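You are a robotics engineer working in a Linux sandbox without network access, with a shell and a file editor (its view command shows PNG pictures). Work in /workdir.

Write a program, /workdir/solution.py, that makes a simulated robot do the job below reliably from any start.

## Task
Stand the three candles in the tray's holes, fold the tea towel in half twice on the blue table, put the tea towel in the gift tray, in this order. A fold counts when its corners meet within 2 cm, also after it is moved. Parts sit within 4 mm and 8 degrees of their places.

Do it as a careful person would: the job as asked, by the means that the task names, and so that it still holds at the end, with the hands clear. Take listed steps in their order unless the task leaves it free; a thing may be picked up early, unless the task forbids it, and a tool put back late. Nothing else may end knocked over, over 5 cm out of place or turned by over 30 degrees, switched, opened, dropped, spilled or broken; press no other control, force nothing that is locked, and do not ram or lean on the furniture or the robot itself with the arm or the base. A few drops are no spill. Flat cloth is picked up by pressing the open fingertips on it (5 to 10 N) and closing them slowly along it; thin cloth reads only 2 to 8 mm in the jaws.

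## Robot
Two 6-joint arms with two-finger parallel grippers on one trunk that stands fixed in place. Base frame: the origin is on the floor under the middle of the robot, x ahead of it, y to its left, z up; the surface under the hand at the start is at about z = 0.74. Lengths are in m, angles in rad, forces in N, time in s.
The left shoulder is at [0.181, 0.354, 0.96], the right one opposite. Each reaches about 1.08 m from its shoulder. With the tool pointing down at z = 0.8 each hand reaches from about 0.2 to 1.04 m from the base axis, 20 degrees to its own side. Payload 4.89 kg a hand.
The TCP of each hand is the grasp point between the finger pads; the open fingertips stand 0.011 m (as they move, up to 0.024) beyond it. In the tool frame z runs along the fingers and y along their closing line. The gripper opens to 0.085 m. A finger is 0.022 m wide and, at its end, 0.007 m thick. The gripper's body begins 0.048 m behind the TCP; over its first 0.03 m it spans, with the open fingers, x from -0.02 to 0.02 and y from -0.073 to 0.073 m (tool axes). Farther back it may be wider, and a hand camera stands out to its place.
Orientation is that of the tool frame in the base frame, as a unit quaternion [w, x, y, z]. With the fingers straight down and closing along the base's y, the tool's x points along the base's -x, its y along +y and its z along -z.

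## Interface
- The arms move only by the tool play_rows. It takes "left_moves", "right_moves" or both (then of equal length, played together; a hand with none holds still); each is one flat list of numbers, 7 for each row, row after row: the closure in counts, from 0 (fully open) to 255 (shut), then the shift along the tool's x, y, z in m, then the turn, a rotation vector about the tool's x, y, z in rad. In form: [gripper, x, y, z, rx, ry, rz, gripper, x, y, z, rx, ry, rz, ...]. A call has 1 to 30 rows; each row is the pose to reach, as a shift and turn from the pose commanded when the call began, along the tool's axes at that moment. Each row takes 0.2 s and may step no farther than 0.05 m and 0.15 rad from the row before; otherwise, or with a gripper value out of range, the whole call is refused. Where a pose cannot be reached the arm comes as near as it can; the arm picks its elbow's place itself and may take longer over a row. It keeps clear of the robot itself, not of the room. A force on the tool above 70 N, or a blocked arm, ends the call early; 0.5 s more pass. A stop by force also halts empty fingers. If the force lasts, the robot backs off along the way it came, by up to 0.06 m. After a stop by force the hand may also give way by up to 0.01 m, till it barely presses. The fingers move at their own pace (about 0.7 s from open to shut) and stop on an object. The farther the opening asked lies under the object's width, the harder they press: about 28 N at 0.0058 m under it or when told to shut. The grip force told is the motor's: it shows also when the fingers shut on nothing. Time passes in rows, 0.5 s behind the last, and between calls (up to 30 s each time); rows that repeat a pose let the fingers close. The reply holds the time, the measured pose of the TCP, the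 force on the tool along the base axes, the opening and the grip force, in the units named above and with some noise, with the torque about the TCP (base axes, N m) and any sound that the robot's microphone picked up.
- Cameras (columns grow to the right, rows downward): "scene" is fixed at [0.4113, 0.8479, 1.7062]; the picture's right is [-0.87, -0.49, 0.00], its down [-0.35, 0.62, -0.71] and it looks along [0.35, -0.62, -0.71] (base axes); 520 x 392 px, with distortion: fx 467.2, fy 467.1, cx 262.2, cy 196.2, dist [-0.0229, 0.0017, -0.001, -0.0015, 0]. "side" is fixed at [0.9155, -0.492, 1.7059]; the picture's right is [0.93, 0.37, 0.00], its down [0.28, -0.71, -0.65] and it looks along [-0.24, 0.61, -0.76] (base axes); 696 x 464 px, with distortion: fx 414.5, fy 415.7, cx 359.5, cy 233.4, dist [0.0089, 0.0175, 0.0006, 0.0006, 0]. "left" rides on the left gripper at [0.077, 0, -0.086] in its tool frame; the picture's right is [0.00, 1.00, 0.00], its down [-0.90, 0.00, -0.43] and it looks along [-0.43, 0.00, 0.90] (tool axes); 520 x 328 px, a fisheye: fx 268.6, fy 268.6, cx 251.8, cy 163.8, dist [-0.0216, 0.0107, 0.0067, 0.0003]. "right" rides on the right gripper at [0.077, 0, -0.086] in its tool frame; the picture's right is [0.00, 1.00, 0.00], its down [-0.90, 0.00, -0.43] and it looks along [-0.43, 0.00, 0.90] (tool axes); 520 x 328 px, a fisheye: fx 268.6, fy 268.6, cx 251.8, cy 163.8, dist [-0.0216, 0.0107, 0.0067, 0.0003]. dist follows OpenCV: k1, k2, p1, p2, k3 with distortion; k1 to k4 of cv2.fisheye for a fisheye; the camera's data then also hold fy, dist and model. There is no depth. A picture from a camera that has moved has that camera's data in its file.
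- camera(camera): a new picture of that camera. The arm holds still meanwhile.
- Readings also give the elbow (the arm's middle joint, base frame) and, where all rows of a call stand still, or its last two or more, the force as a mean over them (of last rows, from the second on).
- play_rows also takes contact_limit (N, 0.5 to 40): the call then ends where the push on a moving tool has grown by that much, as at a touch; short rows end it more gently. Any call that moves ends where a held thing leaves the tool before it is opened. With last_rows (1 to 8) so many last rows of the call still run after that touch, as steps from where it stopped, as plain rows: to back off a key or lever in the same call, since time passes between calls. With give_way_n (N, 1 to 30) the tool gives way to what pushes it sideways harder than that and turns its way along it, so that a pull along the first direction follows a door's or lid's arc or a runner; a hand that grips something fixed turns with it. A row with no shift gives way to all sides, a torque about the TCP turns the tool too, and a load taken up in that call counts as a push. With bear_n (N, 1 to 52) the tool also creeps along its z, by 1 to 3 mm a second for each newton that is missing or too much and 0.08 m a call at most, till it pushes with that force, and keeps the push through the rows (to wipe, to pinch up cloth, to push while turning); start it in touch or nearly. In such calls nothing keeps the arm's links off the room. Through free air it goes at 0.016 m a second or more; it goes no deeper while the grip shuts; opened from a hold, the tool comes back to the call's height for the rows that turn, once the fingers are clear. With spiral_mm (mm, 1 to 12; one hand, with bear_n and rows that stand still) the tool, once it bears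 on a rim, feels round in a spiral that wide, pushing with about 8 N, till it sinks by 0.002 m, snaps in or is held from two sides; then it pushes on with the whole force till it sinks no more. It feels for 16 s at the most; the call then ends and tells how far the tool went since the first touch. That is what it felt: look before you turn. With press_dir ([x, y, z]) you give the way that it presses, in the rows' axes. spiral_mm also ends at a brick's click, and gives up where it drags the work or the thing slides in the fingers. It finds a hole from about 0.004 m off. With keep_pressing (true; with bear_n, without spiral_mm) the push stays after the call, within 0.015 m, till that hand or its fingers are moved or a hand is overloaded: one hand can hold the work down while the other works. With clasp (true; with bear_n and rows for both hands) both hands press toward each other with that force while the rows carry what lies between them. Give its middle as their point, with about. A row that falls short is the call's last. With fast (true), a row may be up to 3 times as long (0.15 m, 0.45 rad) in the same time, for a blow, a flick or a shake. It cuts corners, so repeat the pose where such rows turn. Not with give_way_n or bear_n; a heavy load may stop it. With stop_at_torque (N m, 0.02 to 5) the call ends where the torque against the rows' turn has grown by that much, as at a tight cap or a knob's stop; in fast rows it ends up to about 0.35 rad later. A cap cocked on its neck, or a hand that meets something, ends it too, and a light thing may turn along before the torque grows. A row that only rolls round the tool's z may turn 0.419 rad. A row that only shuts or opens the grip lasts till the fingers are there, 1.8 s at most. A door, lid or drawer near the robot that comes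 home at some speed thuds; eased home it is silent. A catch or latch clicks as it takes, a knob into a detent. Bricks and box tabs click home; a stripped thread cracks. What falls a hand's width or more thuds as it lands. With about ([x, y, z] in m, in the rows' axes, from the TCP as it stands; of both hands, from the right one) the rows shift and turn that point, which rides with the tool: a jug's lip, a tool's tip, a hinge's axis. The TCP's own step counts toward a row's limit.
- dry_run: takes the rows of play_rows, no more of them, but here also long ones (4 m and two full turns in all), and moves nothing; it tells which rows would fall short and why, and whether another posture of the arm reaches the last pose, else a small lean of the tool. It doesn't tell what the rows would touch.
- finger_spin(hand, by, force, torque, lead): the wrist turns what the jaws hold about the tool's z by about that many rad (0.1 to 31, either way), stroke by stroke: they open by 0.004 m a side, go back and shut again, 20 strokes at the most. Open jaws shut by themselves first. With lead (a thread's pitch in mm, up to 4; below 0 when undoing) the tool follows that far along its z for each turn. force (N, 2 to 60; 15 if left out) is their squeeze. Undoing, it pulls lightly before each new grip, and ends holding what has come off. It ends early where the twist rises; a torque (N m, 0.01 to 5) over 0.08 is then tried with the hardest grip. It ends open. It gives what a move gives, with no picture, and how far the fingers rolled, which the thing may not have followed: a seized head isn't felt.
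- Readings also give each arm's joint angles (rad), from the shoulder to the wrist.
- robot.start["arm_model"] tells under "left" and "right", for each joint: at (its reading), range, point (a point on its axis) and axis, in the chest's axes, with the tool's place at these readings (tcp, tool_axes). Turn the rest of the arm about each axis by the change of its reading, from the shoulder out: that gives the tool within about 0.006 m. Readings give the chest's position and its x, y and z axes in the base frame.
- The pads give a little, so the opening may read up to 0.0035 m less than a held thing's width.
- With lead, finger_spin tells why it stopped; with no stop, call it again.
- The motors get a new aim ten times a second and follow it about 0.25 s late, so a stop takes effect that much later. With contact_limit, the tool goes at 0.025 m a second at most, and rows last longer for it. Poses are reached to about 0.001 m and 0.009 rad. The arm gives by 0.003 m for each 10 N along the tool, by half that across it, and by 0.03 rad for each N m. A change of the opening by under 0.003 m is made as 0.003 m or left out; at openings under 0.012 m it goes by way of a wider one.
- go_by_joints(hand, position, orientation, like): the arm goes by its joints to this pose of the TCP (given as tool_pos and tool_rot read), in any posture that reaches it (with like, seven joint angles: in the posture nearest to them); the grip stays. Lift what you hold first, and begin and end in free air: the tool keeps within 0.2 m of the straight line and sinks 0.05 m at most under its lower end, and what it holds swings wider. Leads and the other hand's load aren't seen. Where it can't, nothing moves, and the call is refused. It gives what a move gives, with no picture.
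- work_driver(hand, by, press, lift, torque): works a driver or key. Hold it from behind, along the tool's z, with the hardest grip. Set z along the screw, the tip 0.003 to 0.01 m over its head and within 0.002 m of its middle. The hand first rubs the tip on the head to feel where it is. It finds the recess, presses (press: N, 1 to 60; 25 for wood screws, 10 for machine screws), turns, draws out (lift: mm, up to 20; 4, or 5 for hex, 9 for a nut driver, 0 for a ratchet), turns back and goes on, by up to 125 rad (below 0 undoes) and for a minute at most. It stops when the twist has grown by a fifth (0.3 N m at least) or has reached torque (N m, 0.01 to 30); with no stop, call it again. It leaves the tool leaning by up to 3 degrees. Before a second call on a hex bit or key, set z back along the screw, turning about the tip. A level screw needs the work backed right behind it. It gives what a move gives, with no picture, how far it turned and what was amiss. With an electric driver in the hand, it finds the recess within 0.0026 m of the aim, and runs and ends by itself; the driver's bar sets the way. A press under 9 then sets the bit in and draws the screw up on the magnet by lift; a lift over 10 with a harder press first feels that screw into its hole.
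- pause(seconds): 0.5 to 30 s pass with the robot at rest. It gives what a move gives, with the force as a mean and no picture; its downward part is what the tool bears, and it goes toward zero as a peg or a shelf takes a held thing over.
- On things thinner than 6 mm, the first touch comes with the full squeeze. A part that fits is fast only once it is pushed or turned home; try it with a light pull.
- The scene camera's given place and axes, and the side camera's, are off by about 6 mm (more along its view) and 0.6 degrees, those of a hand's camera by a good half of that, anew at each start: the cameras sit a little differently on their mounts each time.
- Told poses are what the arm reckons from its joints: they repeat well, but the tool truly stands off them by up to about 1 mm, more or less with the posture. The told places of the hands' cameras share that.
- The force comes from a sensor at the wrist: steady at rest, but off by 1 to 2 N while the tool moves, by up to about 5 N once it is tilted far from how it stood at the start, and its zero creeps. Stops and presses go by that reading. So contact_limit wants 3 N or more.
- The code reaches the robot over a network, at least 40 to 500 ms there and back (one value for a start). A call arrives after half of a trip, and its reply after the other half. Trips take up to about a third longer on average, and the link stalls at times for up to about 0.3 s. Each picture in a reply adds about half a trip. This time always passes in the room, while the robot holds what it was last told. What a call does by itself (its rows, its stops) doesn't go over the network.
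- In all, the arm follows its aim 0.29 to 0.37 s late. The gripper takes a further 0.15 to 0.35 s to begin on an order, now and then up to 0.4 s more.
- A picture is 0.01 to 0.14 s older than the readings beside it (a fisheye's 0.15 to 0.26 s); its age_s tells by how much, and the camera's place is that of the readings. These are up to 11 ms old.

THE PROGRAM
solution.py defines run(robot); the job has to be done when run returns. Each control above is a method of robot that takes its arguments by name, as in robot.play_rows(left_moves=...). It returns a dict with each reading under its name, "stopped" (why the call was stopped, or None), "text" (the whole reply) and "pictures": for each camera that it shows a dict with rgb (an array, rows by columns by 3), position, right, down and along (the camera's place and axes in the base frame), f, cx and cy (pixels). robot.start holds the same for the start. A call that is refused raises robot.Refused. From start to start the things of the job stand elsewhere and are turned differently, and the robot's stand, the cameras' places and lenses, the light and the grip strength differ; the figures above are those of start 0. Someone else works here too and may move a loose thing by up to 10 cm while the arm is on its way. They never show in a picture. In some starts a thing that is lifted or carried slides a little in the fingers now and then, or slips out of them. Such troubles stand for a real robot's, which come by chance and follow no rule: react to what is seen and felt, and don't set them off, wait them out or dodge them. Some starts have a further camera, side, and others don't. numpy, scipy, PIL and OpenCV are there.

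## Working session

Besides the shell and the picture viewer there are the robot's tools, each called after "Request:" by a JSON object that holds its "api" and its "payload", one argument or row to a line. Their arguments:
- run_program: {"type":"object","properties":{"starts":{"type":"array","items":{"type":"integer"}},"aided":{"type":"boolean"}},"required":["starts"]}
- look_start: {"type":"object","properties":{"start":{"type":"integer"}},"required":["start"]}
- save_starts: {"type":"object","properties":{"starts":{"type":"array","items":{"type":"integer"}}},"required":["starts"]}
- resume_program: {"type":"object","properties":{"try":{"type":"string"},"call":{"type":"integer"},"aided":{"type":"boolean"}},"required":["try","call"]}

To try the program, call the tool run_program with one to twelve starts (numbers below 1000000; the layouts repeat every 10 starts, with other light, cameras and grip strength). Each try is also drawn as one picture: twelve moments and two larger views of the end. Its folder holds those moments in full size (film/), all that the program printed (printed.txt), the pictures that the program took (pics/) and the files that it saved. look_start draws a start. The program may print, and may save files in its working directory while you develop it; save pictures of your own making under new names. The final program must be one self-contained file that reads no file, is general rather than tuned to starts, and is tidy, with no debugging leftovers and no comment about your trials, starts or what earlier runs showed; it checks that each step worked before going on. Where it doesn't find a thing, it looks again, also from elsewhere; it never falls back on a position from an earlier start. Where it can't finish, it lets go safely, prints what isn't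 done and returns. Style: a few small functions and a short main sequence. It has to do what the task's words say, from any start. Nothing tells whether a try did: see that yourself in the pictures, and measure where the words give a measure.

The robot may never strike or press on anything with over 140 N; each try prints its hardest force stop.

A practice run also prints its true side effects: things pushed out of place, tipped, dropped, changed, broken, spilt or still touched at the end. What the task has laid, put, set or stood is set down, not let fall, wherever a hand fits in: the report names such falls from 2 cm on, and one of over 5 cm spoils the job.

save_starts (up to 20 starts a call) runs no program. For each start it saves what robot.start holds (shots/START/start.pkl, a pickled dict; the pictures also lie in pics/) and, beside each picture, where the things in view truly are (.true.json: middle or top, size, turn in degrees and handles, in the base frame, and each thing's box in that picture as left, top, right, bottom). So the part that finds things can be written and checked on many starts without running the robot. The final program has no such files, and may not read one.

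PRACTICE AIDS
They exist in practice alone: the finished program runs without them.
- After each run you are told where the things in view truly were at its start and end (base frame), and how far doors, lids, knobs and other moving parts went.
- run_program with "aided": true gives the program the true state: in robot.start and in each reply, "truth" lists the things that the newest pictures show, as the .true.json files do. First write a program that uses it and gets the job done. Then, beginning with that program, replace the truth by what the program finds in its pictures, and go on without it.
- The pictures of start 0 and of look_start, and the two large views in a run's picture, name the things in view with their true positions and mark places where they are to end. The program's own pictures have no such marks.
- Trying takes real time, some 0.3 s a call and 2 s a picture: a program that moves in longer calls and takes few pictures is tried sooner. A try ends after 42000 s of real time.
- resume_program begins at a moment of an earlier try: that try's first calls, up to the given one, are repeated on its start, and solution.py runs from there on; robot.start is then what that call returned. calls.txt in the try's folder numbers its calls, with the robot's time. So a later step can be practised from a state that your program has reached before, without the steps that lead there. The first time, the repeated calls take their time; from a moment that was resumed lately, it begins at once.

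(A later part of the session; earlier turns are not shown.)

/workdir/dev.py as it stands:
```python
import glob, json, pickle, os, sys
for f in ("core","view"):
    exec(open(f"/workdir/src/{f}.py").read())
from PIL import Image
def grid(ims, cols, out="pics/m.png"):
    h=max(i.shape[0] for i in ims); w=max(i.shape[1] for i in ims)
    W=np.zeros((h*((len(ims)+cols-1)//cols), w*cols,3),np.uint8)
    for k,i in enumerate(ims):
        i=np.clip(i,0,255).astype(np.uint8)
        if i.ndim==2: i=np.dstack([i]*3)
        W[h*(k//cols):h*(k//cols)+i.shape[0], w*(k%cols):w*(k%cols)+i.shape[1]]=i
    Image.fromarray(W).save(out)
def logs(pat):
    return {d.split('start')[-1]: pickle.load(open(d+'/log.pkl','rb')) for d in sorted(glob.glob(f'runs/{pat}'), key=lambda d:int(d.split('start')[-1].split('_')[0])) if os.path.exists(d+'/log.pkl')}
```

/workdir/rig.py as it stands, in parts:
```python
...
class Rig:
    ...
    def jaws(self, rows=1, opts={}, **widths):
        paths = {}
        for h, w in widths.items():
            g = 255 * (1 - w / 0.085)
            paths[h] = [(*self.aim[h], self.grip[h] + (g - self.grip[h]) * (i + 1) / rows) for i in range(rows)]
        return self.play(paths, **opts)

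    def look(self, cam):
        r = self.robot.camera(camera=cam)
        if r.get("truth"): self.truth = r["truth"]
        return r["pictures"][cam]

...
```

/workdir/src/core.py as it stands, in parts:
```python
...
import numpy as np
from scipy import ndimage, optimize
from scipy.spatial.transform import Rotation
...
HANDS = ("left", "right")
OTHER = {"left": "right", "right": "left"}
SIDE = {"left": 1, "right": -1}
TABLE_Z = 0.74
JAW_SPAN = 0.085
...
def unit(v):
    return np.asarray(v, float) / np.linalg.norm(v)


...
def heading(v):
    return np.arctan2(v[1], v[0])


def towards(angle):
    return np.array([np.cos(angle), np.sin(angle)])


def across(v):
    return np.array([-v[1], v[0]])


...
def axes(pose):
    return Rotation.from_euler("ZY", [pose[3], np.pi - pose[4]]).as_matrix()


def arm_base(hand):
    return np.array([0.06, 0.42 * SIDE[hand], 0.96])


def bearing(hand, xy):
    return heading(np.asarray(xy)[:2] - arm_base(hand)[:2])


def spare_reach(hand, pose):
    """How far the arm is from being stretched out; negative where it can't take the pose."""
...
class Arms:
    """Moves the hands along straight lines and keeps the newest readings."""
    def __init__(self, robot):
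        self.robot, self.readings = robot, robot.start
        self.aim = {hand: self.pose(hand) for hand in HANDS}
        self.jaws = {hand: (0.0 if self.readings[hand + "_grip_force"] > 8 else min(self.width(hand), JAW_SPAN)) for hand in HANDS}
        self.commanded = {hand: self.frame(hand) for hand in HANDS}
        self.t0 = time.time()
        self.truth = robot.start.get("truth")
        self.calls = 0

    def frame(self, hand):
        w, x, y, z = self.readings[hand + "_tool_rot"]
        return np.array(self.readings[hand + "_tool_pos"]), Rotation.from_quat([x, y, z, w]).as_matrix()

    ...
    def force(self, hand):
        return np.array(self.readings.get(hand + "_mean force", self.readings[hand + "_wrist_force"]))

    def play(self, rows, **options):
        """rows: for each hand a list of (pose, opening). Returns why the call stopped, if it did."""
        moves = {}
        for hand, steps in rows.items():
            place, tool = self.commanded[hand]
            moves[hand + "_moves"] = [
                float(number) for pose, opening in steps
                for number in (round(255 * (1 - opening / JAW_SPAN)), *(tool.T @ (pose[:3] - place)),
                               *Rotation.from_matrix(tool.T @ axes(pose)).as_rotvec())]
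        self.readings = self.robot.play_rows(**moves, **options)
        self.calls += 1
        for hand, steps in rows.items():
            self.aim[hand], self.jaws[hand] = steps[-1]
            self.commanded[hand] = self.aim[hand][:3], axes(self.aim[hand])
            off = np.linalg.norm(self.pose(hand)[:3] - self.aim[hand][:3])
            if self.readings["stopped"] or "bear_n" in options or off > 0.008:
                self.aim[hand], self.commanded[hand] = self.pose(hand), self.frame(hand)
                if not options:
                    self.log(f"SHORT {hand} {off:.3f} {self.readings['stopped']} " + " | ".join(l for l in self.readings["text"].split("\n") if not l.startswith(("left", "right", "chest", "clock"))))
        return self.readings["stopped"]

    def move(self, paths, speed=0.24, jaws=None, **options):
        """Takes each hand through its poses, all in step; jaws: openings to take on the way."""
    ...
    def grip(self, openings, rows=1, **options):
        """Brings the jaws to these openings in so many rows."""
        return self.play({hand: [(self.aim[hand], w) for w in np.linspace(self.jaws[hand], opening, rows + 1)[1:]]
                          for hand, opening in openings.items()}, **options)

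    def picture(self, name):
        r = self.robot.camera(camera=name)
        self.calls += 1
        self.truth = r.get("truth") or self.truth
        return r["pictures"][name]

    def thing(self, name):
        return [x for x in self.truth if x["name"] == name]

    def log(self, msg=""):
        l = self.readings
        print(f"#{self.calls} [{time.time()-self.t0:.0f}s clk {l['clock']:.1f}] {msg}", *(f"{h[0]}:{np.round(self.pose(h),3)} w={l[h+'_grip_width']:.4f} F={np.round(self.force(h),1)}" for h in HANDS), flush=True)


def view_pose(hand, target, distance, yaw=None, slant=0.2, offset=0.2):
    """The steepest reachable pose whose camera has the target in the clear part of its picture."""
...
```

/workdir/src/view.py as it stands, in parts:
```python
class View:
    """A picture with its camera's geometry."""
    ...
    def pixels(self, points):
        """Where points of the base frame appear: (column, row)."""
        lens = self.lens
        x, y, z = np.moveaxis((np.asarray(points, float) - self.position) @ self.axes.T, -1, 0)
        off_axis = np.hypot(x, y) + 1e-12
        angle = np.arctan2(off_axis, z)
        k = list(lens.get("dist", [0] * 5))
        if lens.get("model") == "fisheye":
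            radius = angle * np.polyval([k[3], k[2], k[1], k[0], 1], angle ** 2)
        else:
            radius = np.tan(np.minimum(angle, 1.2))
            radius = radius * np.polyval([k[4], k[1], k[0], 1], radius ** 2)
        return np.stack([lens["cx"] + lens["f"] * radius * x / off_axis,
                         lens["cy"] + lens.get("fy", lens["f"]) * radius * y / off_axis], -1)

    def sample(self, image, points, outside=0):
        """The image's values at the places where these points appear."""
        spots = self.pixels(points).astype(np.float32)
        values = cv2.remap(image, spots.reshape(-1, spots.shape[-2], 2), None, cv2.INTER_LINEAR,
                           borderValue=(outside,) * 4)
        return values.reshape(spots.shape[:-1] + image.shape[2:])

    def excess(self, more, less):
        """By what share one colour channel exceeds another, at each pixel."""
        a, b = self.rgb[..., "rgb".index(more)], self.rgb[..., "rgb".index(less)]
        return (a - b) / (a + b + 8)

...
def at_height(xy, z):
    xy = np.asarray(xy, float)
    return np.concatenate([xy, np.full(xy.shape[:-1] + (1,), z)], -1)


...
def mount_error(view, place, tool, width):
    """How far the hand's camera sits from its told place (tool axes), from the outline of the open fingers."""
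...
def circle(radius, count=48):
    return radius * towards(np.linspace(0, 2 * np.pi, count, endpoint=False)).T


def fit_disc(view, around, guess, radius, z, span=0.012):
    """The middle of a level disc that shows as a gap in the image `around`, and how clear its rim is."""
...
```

View /workdir/pics/m.png

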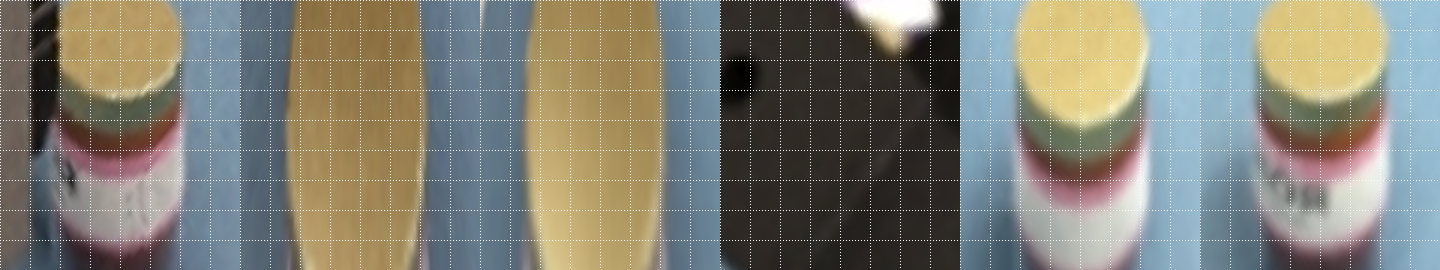

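```bash
cd /workdir; python3 - <<'E'
s=open('src/view.py').read()
s=s.replace('''lens["cx"] + lens["f"] * radius''','''lens["cx"] - 0.5 + lens["f"] * radius''').replace('''lens["cy"] + lens.get''','''lens["cy"] - 0.5 + lens.get''')
open('src/view.py','w').write(s)
E
cat > src/scene.py <<'E'


CANDLE_RADIUS, CANDLE_HEIGHT = 0.022, 0.071
TRAY_FLOOR, INSERT_TOP, TRAY_RIM = TABLE_Z + 0.005, TABLE_Z + 0.025, TABLE_Z + 0.04
HOLE_RADIUS, HOLE_PITCH = 0.023, 0.074


class Frame:
    """Plane coordinates: v runs along `deep`, and u to the left of it."""

    def __init__(self, origin, deep):
        self.origin, self.deep, self.left = np.array(origin, float), unit(deep), across(unit(deep))
        self.yaw = heading(deep)

    def at(self, u, v):
        return self.origin + np.multiply.outer(u, self.left) + np.multiply.outer(v, self.deep)

    def uv(self, xy):
        return (np.asarray(xy)[..., :2] - self.origin) @ np.array([self.left, self.deep]).T

    def grid(self, u_range, v_range, step):
        return self.at(*np.meshgrid(np.arange(*u_range, step), np.arange(*v_range, step)))


def disc(radius):
    """A round kernel with this radius in pixels."""
    size = 2 * int(round(radius)) + 1
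    return cv2.getStructuringElement(cv2.MORPH_ELLIPSE, (size, size))


def opened(mask, radius):
    return cv2.morphologyEx(mask.astype(np.uint8), cv2.MORPH_OPEN, disc(radius)) > 0


def closed(mask, radius):
    return cv2.morphologyEx(mask.astype(np.uint8), cv2.MORPH_CLOSE, disc(radius)) > 0


def largest(mask):
    labels, count = ndimage.label(mask)
    return labels == 1 + np.bincount(labels.ravel(), minlength=2)[1:].argmax()


def bounding_box(points):
    """Middle, direction of the long side, length and width of the smallest rectangle round these points."""
    corners = cv2.boxPoints(cv2.minAreaRect(np.float32(points))).astype(float)
    short, long = sorted((corners[1] - corners[0], corners[2] - corners[1]), key=np.linalg.norm)
    return corners.mean(axis=0), unit(long + 1e-9), np.linalg.norm(long), np.linalg.norm(short)


def table_points(views):
    """The places in the table's plane that show the blue top."""
    grid = Frame((0, 0), (1, 0)).grid((-1.6, 1.6), (-0.6, 1.6), 0.005)
    blue = np.max([view.sample(view.blue(), at_height(grid, TABLE_Z)) for view in views], axis=0)
    return grid[largest(opened(blue > 0.5, 3))]


def find_table(views):
    """A frame at the middle of the table's near edge, or None."""
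    points = table_points(views)
    if len(points) < 8000:
        return None
    middle, lengthwise, length, depth = bounding_box(points)
    deep = across(lengthwise) * np.sign(across(lengthwise) @ middle)
    table = Frame(middle - deep * depth / 2, deep)
    table.length, table.depth = length, depth
    return table


def table_grid(table, step, margin=0.0):
    return table.grid((-table.length / 2 + margin, table.length / 2 - margin), (margin, table.depth - margin), step)


def find_tray(view, table):
    """A frame at the middle hole of the insert, with the open part of the tray towards -v; or None."""
    grid = table_grid(table, 0.002)
    pink = opened(view.sample(view.pink(), at_height(grid, INSERT_TOP)) > 0.6, 2)
    insert = largest(closed(pink, 8)) & pink
    if insert.sum() < 1200:
        return None
    middle, row, length, width = bounding_box(grid[insert])
    if not (0.2 < length < 0.26 and 0.055 < width < 0.13):
        return None
    sides = [Frame(middle, sign * across(row)) for sign in (1, -1)]
    wood = view.excess("g", "b")
    return max(sides, key=lambda tray: view.sample(wood, at_height(tray.grid((-0.08, 0.08), (-0.12, -0.07), 0.01),
                                                                   TRAY_FLOOR)).mean())


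def in_tray(tray, xy, margin=0.0):
    u, v = np.moveaxis(tray.uv(xy), -1, 0)
    return (np.abs(u) < 0.118 + margin) & (v < 0.046 + margin) & (v > -0.334 - margin)


def lid_surround(view):
    """An image that is low on the candles' gold lids and high on the table."""
    return -np.clip(view.excess("r", "b"), -0.15, 0.15) / 0.3


def find_candles(view, table, tray):
    """The candles that stand on the table, clearest first."""
    step, top = 0.002, TABLE_Z + CANDLE_HEIGHT
    grid = table_grid(table, step)
    surround = view.sample(lid_surround(view), at_height(grid, top))
    radii = np.hypot(*np.mgrid[-14:15, -14:15]) * step
    inner, outer = (np.abs(radii - CANDLE_RADIUS - d) < 0.0015 for d in (-0.003, 0.003))
    rim = cv2.filter2D(surround, -1, outer / outer.sum() - inner / inner.sum())
    candles = []
    for spot in grid[(rim == ndimage.maximum_filter(rim, 15)) & (rim > 0.25) & ~in_tray(tray, grid, 0.01)]:
        middle, clarity = fit_disc(view, lid_surround(view), spot, CANDLE_RADIUS - 0.001, top, 0.004)
        lid = at_height(middle + np.vstack([circle(0.006), circle(0.014)]), top)
        gold, red = (np.median(view.sample(view.excess("r", less), lid)) for less in "bg")
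        beside = view.sample(view.blue(), at_height(middle + circle(0.03), top)).mean()
        if 0.08 < gold < 0.55 and red < 0.13 and beside > 0.3 and table.uv(middle)[1] < table.depth - 0.12:
            candles.append((clarity, middle))
    return [middle for clarity, middle in sorted(candles, key=lambda candle: -candle[0])]
E
sed -i 's/for f in ("core","view"):/for f in ("core","view","scene"):/' dev.py
cat > t1.py <<'E'
from dev import *
L=logs('006_*')
for s,log in L.items():
    V={}
    for cam in HANDS:
        es=[e for e in log if e['cam']==cam]
        d=mount_error(View(es[0]['pic']),*es[0]['frame'],es[0]['width'])[0]
        for e in es: V[e['tag'],cam]=View(e['pic'],e['frame'][1]@d)
    tr=log[0]['truth']+log[1]['truth']
    t=[x for x in tr if x['name']=='blue table'][0]; T=Frame(np.array(t['top'][:2])-0.34*towards(np.radians(t['yaw']+90)),towards(np.radians(t['yaw']+90)))
    st=pickle.load(open(f'shots/{s}/start.pkl','rb'))
    rough=np.median(table_points([View(st['pictures']['scene'])]),axis=0)
    t0=time.time()
    table=find_table([V['survey',h] for h in HANDS])
    out=f"{s} rough{T.uv(rough).round(2)} table{(T.uv(table.origin)*1000).round()} {np.degrees(table.yaw-T.yaw):.1f} {table.length:.3f} {table.depth:.3f}"
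    for k in ('survey','holes'):
        tray=find_tray(V[k,'right'],table); out+=f" tray{((T.uv(tray.origin)-[-.335,.369])*1000).round()} {np.degrees(tray.yaw-T.yaw):.1f}"
    cs=np.array([c['centre'][:2] for c in log[0]['truth'] if 'candle' in c['name']])
    for k in (('survey','left'),('survey','right'),('candle','left')):
        f=find_candles(V[k],table,tray); out+=" |"+",".join(f"{np.linalg.norm(cs-c,axis=1).min()*1000:.1f}" for c in f)
    print(out, f"{time.time()-t0:.1f}s")
E
time python3 t1.py
```

```text
0 rough[0.02 0.4 ] table[ 5. -5.] -0.0 1.300 0.695 tray[-2. -4.] 0.0 tray[-1. -4.] -0.0 |2.0,1.9,2.0,411.1,129.1 |3.5,2.9,4.2,26.9,30.1,704.1 |1.2,1.0,0.5,21.9 0.3s
1 rough[0.01 0.35] table[ -1. -14.] 0.0 1.298 0.704 tray[-2. -7.] 0.0 tray[-1. -3.] 0.0 |1.5,0.9,1.0,37.9,36.1,482.2,794.3 |9.2,7.7,32.2,33.4,36.3,6.2 |1.3,1.4,24.0,3.4 0.3s
2 rough[0.09 0.35] table[ 13. -10.] -0.0 1.315 0.715 tray[ 1. -3.] -0.0 tray[ 2. -2.] -0.0 |3.5,6.7,4.4,456.8,728.6,111.3 |7.9,10.0,8.0,17.5,19.5,305.1,667.8 |2.1,3.1,6.8,30.5 0.3s
3 rough[0.19 0.41] table[  3. -10.] -0.0 1.295 0.695 tray[-2. -7.] -0.0 tray[ 0. -3.] -0.0 |1.2,1.6,2.6,556.1,198.6,758.0 |5.8,6.1,5.4,31.8,32.1,34.1,443.9 |1.5,3.1,156.6,210.6,207.8 0.3s
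4 rough[0.1  0.39] table[ 5. -5.] -0.0 1.310 0.700 tray[-1. -2.] 0.0 tray[ 1. -5.] -0.0 |3.1,2.4,3.8,302.6,385.2,837.2 |4.4,4.1,4.4,21.9,28.2,30.0,740.9,774.7 |0.9,1.7,1.4,348.9,100.4 0.3s
5 rough[-0.1   0.22] table[-4. -9.] 0.4 1.310 0.707 tray[-2. -3.] 1.1 tray[-1. -2.] 0.4 |2.4,4.7,2.7,472.0,828.9 |6.4,6.6,9.5,34.6 |1.0,2.6,2.1,26.0 0.3s
6 rough[0.13 0.4 ] table[ 7. -5.] 0.0 1.305 0.700 tray[ 2. -5.] -0.0 tray[ 3. -2.] 0.0 |2.4,3.1,3.6,542.6,243.4,892.2 |3.0,3.4,3.0,22.5,27.4 |0.5,1.1,3.5 0.3s
7 rough[0.06 0.33] table[  3. -10.] -0.0 1.305 0.700 tray[-1. -8.] -0.6 tray[ 1. -5.] -0.0 |2.0,1.4,1.9,258.4,489.3,846.2,148.9 |0.9,23.0,2.8,0.5,25.1,27.3 |1.6,3.4,3.7,232.0,226.0 0.3s
8 rough[0.04 0.39] table[ 4. -9.] 0.4 1.315 0.703 tray[-0. -4.] 0.4 tray[ 1. -3.] 0.4 |1.1,1.6,1.7,594.4,980.0 |2.7,3.2,25.5,27.7,1.0 |1.0,2.0,1.4 0.3s
9 rough[0.04 0.39] table[ 10. -15.] -0.0 1.310 0.700 tray[ 3. -7.] -0.0 tray[ 2. -4.] -0.0 |2.9,2.8,4.0,377.5,817.1 |5.2,6.3,19.6,5.6,281.6,193.8,739.2 |1.8,343.3,60.6,135.0 0.3s
11 rough[0.01 0.34] table[  2. -14.] -0.0 1.298 0.704 tray[-0. -5.] 0.0 tray[-1. -3.] 0.8 |1.8,4.5,3.5,480.8,787.4 |5.3,4.5,33.9,30.6,30.8,3.3,720.7 |1.7,4.7,24.3 0.3s
14 rough[0.13 0.4 ] table[ -2. -10.] -0.0 1.315 0.700 tray[-0. -3.] -0.0 tray[ 1. -4.] 0.0 |3.9,3.9,4.4,301.5,387.7,836.8,232.6 |2.8,2.3,1.3,28.5,28.4 |2.7,5.4,6.5,348.9,100.5 0.3s
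real	0m10.508s
user	0m8.745s
sys	0m1.537s
```

```bash
cd /workdir; python3 - <<'E'
s=open('src/scene.py').read()
i=s.index('def find_candles')
s=s[:i]+'''def is_lid(view, middle, z):
    """Whether an even gold disc shows here."""
    lid = at_height(middle + np.vstack([circle(0.006), circle(0.012), circle(0.017)]), z)
    red, yellow = (view.sample(view.excess(*pair), lid) for pair in ("rg", "gb"))
    return np.mean((np.abs(red - 0.055) < 0.07) & (yellow > 0.055) & (yellow < 0.42)) > 0.8


def find_candles(view, table, tray):
    """The candles that stand on the table, clearest first."""
    step, top = 0.002, TABLE_Z + CANDLE_HEIGHT
    grid = table.grid((-table.length / 2, table.length / 2), (-0.02, table.depth - 0.12), step)
    surround, blue = lid_surround(view), view.blue()
    radii = np.hypot(*np.mgrid[-14:15, -14:15]) * step
    inner, outer = (np.abs(radii - CANDLE_RADIUS - d) < 0.0015 for d in (-0.003, 0.003))
    rim = cv2.filter2D(view.sample(surround, at_height(grid, top)), -1, outer / outer.sum() - inner / inner.sum())
    peaks = (rim == ndimage.maximum_filter(rim, 31)) & (rim > 0.3) & ~in_tray(tray, grid, 0.01)
    candles = []
    for spot in grid[peaks][np.argsort(-rim[peaks])]:
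        middle, _ = fit_disc(view, surround, spot, CANDLE_RADIUS - 0.001, top, 0.004)
        if is_lid(view, middle, top) and view.sample(blue, at_height(middle + circle(0.03), top)).mean() > 0.3:
            candles.append(middle)
    return candles
'''
open('src/scene.py','w').write(s)
E
python3 t1.py | cut -d'|' -f2- ; cat > t2.py <<'E'
from dev import *
n=0;miss=[];fp=[]
for s in range(20):
    st=pickle.load(open(f'shots/{s}/start.pkl','rb'))
    tr=sum([json.load(open(f))['things'] for f in glob.glob(f'shots/{s}/pics/*.true.json')],[])
    t=[x for x in tr if x['name']=='blue table'][0]; T=Frame(np.array(t['top'][:2])-0.34*towards(np.radians(t['yaw']+90)),towards(np.radians(t['yaw']+90))); T.length=1.3;T.depth=.7
    tray=Frame(T.at(-.335,.369),T.deep)
    cs=np.unique(np.array([c['centre'][:2] for c in tr if 'candle' in c['name']]),axis=0)
    print(s,end=' ')
    for cam in ('scene','side','left'):
        f=find_candles(View(st['pictures'][cam]),T,tray)
        print(cam,[int(np.linalg.norm(cs-c,axis=1).min()*1000) for c in f],end=' ')
    print()
E
python3 t2.py
```

```text
2.0,1.9,2.0 |2.9,3.5,4.2 |1.2,1.0,0.5 0.2s
1.5,0.9,1.0 |9.2,7.7 |1.3,1.4 0.2s
3.5,4.4,6.7 |7.9,10.0,8.0 |2.1,3.1,6.8 0.2s
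1.2,1.6,2.6 |5.8,6.1,5.4 |1.5,3.1 0.2s
3.1,2.4,3.8 |4.4,4.4,4.1 |0.9,1.7,1.4,348.9 0.2s
2.4,4.7,2.7 |6.4,6.6,9.5 |1.0,2.6 0.2s
2.4,3.1,3.6 |3.0,3.4,3.0 |0.5,1.1 0.2s
1.4,2.0,1.9 |0.9,0.5,2.8 |1.6,3.7,3.4 0.2s
1.1,1.6,1.7,980.0,594.4 |2.7,3.2 |1.0,2.0,1.4 0.2s
2.9,2.8,4.0 |5.2,6.3 |1.8,343.3 0.2s
1.8,3.5,4.5 |5.3,4.5 |1.7,4.7 0.2s
3.9,3.9,4.4,387.7 |2.8,2.3,1.3 |2.7,5.4,6.5,348.9 0.2s
0 scene [1, 2, 1] side [3, 3] left [11, 14] 
1 scene [12, 12, 10] side [] left [] 
2 scene [9] side [4, 407] left [5, 5, 6] 
3 scene [12, 10] side [2, 1] left [10] 
4 scene [] side [2, 497] left [1, 1, 2] 
5 scene [412] side [5, 497] left [2, 1] 
6 scene [14] side [6, 5, 4, 522] left [] 
7 scene [6, 6, 6] side [13, 14, 13] left [] 
8 scene [] side [] left [2, 583, 940] 
9 scene [8, 6, 4] side [13, 13, 11, 394] left [] 
10 scene [20, 27] side [1, 0, 0] left [8, 12, 12, 404] 
11 scene [7, 7, 8] side [9, 9, 10] left [] 
12 scene [] side [12, 422] left [2, 2, 2, 681] 
13 scene [18, 17] side [9, 10] left [6] 
14 scene [] side [14, 11, 11, 468] left [5, 4, 4] 
15 scene [] side [7, 4, 6, 489, 468] left [6, 11, 6] 
16 scene [] side [4, 5, 5] left [2, 3, 6] 
17 scene [] side [1, 2, 4] left [5, 7, 6, 468, 792] 
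18 scene [] side [4, 651] left [0, 2, 568] 
19 scene [] side [4, 3, 4] left [1, 3] 
```

```bash
cd /workdir; python3 - <<'E'
s=open('src/scene.py').read()
s=s.replace('''        if is_lid(view, middle, top) and view.sample(blue, at_height(middle + circle(0.03), top)).mean() > 0.3:
            candles.append(middle)
''','''        beside = view.sample(blue, at_height(middle + circle(0.031), top)) > 0.5
        if is_lid(view, middle, top) and (beside & np.roll(beside, len(beside) // 2)).mean() > 0.06:
            candles.append(middle)
''')
open('src/scene.py','w').write(s)
E
python3 t1.py | cut -d'|' -f2- ; python3 t2.py | sed 's/.*side/side/' | xargs
```

```text
2.0,1.9,2.0 |2.9,3.5,4.2 |1.2,1.0 0.2s
1.5,0.9,1.0 |9.2,7.7 |1.3,1.4 0.2s
3.5,4.4,6.7 |7.9,10.0,8.0 |2.1,3.1,6.8 0.2s
1.2,1.6,2.6 |5.8,6.1,5.4 |1.5,3.1 0.2s
3.1,2.4,3.8 |4.4,4.4,4.1 |0.9,1.7,1.4 0.2s
2.4,4.7,2.7 |6.4,6.6,9.5 |1.0,2.6 0.2s
2.4,3.1,3.6 |3.0,3.4,3.0 |0.5,1.1 0.2s
1.4,2.0,1.9 |0.9,0.5,2.8 |1.6,3.7,3.4 0.2s
1.1,1.6,1.7,980.0 |2.7,3.2 |1.0,2.0,1.4 0.2s
2.9,2.8,4.0 |5.2,6.3 |1.8 0.2s
1.8,3.5,4.5 |5.3,4.5 |1.7,4.7 0.2s
3.9,3.9,4.4 |2.8,2.3,1.3 |2.7,5.4,6.5 0.2s
side [3, 3] left [11, 14] side [] left [] side [4] left [5, 5, 6] side [2, 1] left [10] side [2] left [1, 1, 2] side [5] left [2, 1] side [6, 5, 4] left [] side [13, 14, 13] left [] side [] left [2, 940] side [13, 13, 11] left [] side [1, 0, 0] left [8, 12, 12] side [9, 9, 10] left [] side [12] left [2, 2, 2] side [9, 10] left [] side [14, 11, 11] left [5, 4, 4] side [7, 4, 6] left [6, 11] side [4, 5, 5] left [2, 3, 6] side [1, 2, 4] left [5, 7, 6, 792] side [4] left [0] side [4, 3, 4] left [1, 3]
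```

```bash
cd /workdir; python3 - <<'E'
s=open('src/core.py').read()
s=s.replace('''        print(f"#{self.calls} [{time.time()-self.t0:.0f}s clk {l['clock']:.1f}] {msg}", *(f"{h[0]}:{np.round(self.pose(h),3)} w={l[h+'_grip_width']:.4f} F={np.round(self.force(h),1)}" for h in HANDS), flush=True)
''','''        with open("log.txt", "a") as f:
            print(f"#{self.calls} [{time.time()-self.t0:.0f}s clk {l['clock']:.1f}] {msg}", *(f"{h[0]}:{np.round(self.pose(h),3)} w={l[h+'_grip_width']:.4f} F={np.round(self.force(h),1)}" for h in hands), file=f)
''').replace('def log(self, msg=""):','def log(self, msg="", *hands):')
s=s.replace('''    def picture(self, name):
        r = self.robot.camera(camera=name)
        self.calls += 1
        self.truth = r.get("truth") or self.truth
        return r["pictures"][name]
''','''    def look(self, hand):
        """A new view from this hand's camera; the first one also finds how the camera sits on its mount."""
        reply = self.robot.camera(camera=hand)
        picture, (place, tool) = reply["pictures"][hand], self.frame(hand)
        if hand not in self.mount and self.width(hand) > 0.08:
            error, clarity = mount_error(View(picture), place, tool, self.width(hand))
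            if clarity > 0.5:
                self.mount[hand] = error
        view = View(picture, tool @ self.mount.get(hand, np.zeros(3)))
        self.calls += 1  # dev
        self.truth = reply.get("truth") or self.truth  # dev
        ok, png = cv2.imencode(".png", picture["rgb"])  # dev
        with open("views.pkl", "ab") as f:  # dev
            pickle.dump(dict(call=self.calls, hand=hand, pic={**picture, "rgb": png}, shift=view.position - picture["position"], truth=reply.get("truth"), poses={h: self.pose(h) for h in HANDS}, widths={h: self.width(h) for h in HANDS}, tag=self.tag), f)  # dev
        return view
''').replace('''        self.calls = 0
''','''        self.calls = 0
        self.tag = ""
        self.mount = {}
''')
s=s.replace('''    def thing(self''','''    def text(self):
        return " | ".join(l for l in self.readings["text"].split("\\n") if not l.startswith(("left", "right", "chest", "clock")))

    def thing(self''').replace('''" | ".join(l for l in self.readings["text"].split("\\n") if not l.startswith(("left", "right", "chest", "clock"))))''','''self.text(), hand)''')
open('src/core.py','w').write(s)
E
cat > src/candles.py <<'E'


CANDLE_GRIP = CANDLE_HEIGHT - 0.008  # the grasp point above the candle's foot
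CLEAR_Z = TABLE_Z + 0.14  # empty fingers pass over everything at this height


class Scene:
    """What is known of the table and the things on it."""

    def __init__(self, table, tray):
        self.table, self.tray = table, tray
        self.candles, self.clutter = [], np.zeros((0, 2))


def reach_pose(hand, xy, z, tilt=None, yaw=None, spare=0.012, most=0.6):
    """The pose at this point with the least tilt (or the given one) that the arm reaches; None if there is none."""
    for lean in np.arange(0, most + 0.01, 0.05) if tilt is None else [tilt]:
        pose = np.array([*xy, z, bearing(hand, xy) if yaw is None else yaw, lean])
        if spare_reach(hand, pose) > spare:
            return pose
    return None


def raised(pose, z):
    return np.array([*pose[:2], z, *pose[3:]])


def rest_pose(hand):
    """Out of the other arm's way, in front of the hand's own shoulder."""
    xy = arm_base(hand)[:2] + 0.5 * towards(0.1 * SIDE[hand])
    return np.array([*xy, TABLE_Z + 0.3, bearing(hand, xy), 0.0])


def route(arms, hand, goal):
    """The way of an empty hand to a pose: up first, and down last."""
    here = arms.aim[hand]
    way = [raised(here, CLEAR_Z)] if here[2] < CLEAR_Z - 0.01 else []
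    return way + ([raised(goal, CLEAR_Z)] if goal[2] < CLEAR_Z - 0.01 else []) + [goal]


def go(arms, hand, goal, opening=JAW_SPAN):
    """Takes an empty hand to a pose, and the other one out of its way."""
    other = OTHER[hand]
    ways = {hand: route(arms, hand, goal)}
    if np.linalg.norm(arms.aim[other][:2] - goal[:2]) < 0.45:
        ways[other] = route(arms, other, rest_pose(other))
        if np.linalg.norm(arms.aim[other][:2] - arms.aim[hand][:2]) < 0.45:
            arms.move({other: ways.pop(other)})
    return arms.move(ways, jaws={hand: opening})


def survey(arms, middle, yaw, distance=0.6):
    """One view of each half of the table."""
    poses = {hand: view_pose(hand, at_height(middle + 0.27 * SIDE[hand] * across(towards(yaw)), TABLE_Z),
                             distance, yaw, slant=0.3) for hand in HANDS}
    poses = {hand: pose for hand, pose in poses.items() if pose is not None}
    arms.move({hand: route(arms, hand, pose) for hand, pose in poses.items()}, jaws=dict.fromkeys(poses, JAW_SPAN))
    return [arms.look(hand) for hand in poses]


def note_things(scene, views):
    """Updates the standing candles and the covered places of the table from these views."""
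    scene.candles = []
    for view in views:
        for candle in find_candles(view, scene.table, scene.tray):
            if (np.linalg.norm(candle - view.position[:2]) < 0.65
                    and all(np.linalg.norm(candle - known) > 0.035 for known in scene.candles)):
                scene.candles.append(candle)
    grid = table_grid(scene.table, 0.005, 0.015)
    blue = np.max([view.sample(view.blue(), at_height(grid, TABLE_Z)) for view in views], axis=0)
    scene.clutter = grid[opened(blue < 0.4, 2)]


def find_scene(arms):
    start = [View(picture) for name, picture in arms.robot.start["pictures"].items()]
    middle = np.median(table_points(start), axis=0)
    views = survey(arms, middle - 0.12 * unit(middle), heading(middle))
    table = find_table(views)
    trays = [find_tray(view, table) for view in reversed(views)]
    scene = Scene(table, next(tray for tray in trays if tray))
    note_things(scene, views)
    return scene


def relay_spot(scene, candle):
    """A free place on the table that both hands reach."""
    grid = table_grid(scene.table, 0.01, 0.06).reshape(-1, 2)
    others = scene.clutter[np.linalg.norm(scene.clutter - candle, axis=1) > 0.07]
    room = np.minimum(spatial.KDTree(others).query(grid)[0], 0.07)
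    far = np.max([np.linalg.norm(grid - arm_base(hand)[:2], axis=1) for hand in HANDS], axis=0)
    cost = 8 * np.maximum(far - 0.9, 0) - 25 * room + 0.5 * np.linalg.norm(grid - candle, axis=1) + 10 * (far > 1.015)
    return grid[cost.argmin()]


def carry_height(scene, start, end):
    """How high a candle's foot must be to pass over what lies between two places."""
    way = np.linspace(start, end, 60)
    others = scene.clutter[np.linalg.norm(scene.clutter - start, axis=1) > 0.07]
    others = others[~in_tray(scene.tray, others, 0.04)]
    if len(others) and spatial.KDTree(others).query(way)[0].min() < 0.04:
        return TABLE_Z + 0.1
    return TRAY_RIM + 0.015 if in_tray(scene.tray, way, 0.04).any() else TABLE_Z + 0.02


def holds_candle(arms, hand):
    return 0.036 < arms.width(hand) < 0.05


def sight_candle(arms, scene, hand, spot):
    """Looks closely for a standing candle near this spot and returns its exact place, or None."""
    for _ in range(3):
        pose = view_pose(hand, at_height(spot, TABLE_Z + CANDLE_HEIGHT), 0.23, slant=0.3, offset=0.3)
        go(arms, hand, pose)
        seen = find_candles(arms.look(hand), scene.table, scene.tray)
        nearest = min(seen, key=lambda candle: np.linalg.norm(candle - spot), default=None)
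        if nearest is None or np.linalg.norm(nearest - spot) < 0.03:
            return nearest
        spot = nearest
    return None


def carry_candle(arms, scene, hand, start, end, floor):
    """Takes the candle at start and brings it over end. Returns whether the hand still holds it."""
    height = carry_height(scene, start, end) + CANDLE_GRIP
    poses = [reach_pose(hand, xy, z) for xy in (start, end) for z in (TABLE_Z + CANDLE_GRIP, CLEAR_Z)]
    if any(pose is None for pose in poses):
        return False
    tilt = max(pose[4] for pose in poses)
    grasp, place = (reach_pose(hand, xy, TABLE_Z + CANDLE_GRIP, tilt, spare=-1) for xy in (start, end))
    go(arms, hand, raised(grasp, grasp[2] + 0.036), 0.068)
    if arms.move({hand: [grasp]}, contact_limit=5):
        return False
    arms.grip({hand: 0.03})
    arms.log(f"grasped {start} for {end} height {height:.3f}", hand)  # dev
    if holds_candle(arms, hand):
        arms.move({hand: [raised(grasp, height), raised(place, height), raised(place, floor + CANDLE_GRIP + 0.018)]},
                  speed=0.2)
    arms.log("carried", hand)  # dev
    return holds_candle(arms, hand)


def let_go(arms, hand):
    arms.grip({hand: 0.056})
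    arms.move({hand: [raised(arms.aim[hand], max(CLEAR_Z, arms.aim[hand][2]))]})


def lower_candle(arms, hand, floor):
    """Lowers the held candle till it touches; returns how high its foot then is above floor."""
    arms.move({hand: [raised(arms.aim[hand], floor + CANDLE_GRIP - 0.004)]}, contact_limit=4)
    arms.log("lowered " + arms.text()[:40], hand)  # dev
    return arms.pose(hand)[2] - CANDLE_GRIP - floor


def seat_candle(arms, hand):
    """Lowers the held candle into the hole under it, feeling for the hole if it meets the rim."""
    if lower_candle(arms, hand, TRAY_FLOOR) > 0.004:
        down = axes(arms.aim[hand]).T @ [0, 0, -1]
        arms.play({hand: [(arms.aim[hand], arms.jaws[hand])] * 2}, bear_n=8, spiral_mm=5, press_dir=list(map(float, down)))
        arms.log("spiral " + arms.text(), hand)  # dev


def sight_holes(arms, scene, hand):
    """Looks closely at the insert; returns the places of its empty holes."""
    go(arms, hand, view_pose(hand, at_height(scene.tray.origin, INSERT_TOP), 0.26, scene.tray.yaw, 0.2, 0.25))
    view = arms.look(hand)
    scene.tray = find_tray(view, scene.table) or scene.tray
    shade = np.log(view.rgb[..., 0] + 10)
    fits = [fit_disc(view, shade, scene.tray.at(k * HOLE_PITCH, 0.003), HOLE_RADIUS, INSERT_TOP) for k in (-1, 0, 1)]
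    arms.log(f"holes {fits}")  # dev
    return [hole for hole, clarity in fits if clarity > 0.35]


def place_candles(arms, scene):
    for _ in range(8):
        holes = sight_holes(arms, scene, "right")
        if not holes:
            return True
        if not scene.candles:
            note_things(scene, survey(arms, scene.table.at(0.03, 0.22), scene.table.yaw))
            arms.log(f"candles {scene.candles}")  # dev
            if not scene.candles:
                return False
        scene.candles.sort(key=lambda candle: -np.linalg.norm(candle - arm_base("right")[:2]))
        spot = scene.candles.pop()
        if reach_pose("right", spot, CLEAR_Z, most=0.5) is None:
            spot = sight_candle(arms, scene, "left", spot)
            if spot is None:
                continue
            scene.clutter = scene.clutter[np.linalg.norm(scene.clutter - spot, axis=1) > 0.07]
            relay = relay_spot(scene, spot)
            if carry_candle(arms, scene, "left", spot, relay, TABLE_Z):
                lower_candle(arms, "left", TABLE_Z)
            else:
                arms.look("left")  # dev
            let_go(arms, "left")
            spot = relay
        spot = sight_candle(arms, scene, "right", spot)
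        if spot is None:
            continue
        if carry_candle(arms, scene, "right", spot, holes[0], INSERT_TOP):
            arms.look("right")  # dev
            seat_candle(arms, "right")
        else:
            arms.look("right")  # dev
        let_go(arms, "right")
    return False
E
sed -i 's/from scipy import ndimage, optimize/from scipy import ndimage, optimize, spatial/' src/core.py
cat > exp.py <<'E'


def run(robot):
    arms = Arms(robot)
    scene = find_scene(arms)
    arms.log(f"table {scene.table.origin} {scene.table.yaw:.3f} candles {scene.candles} mount {arms.mount}")
    print(place_candles(arms, scene))
E
cat > build.sh <<'E'
#!/bin/bash
cd /workdir; cat src/core.py src/view.py src/scene.py src/candles.py $(ls src/towelsee.py src/towel.py 2>/dev/null) ${1:-exp.py} > solution.py; python3 -c "import runpy; runpy.run_path('solution.py')"
E
chmod +x build.sh; ./build.sh
```

```text
(no output)
```

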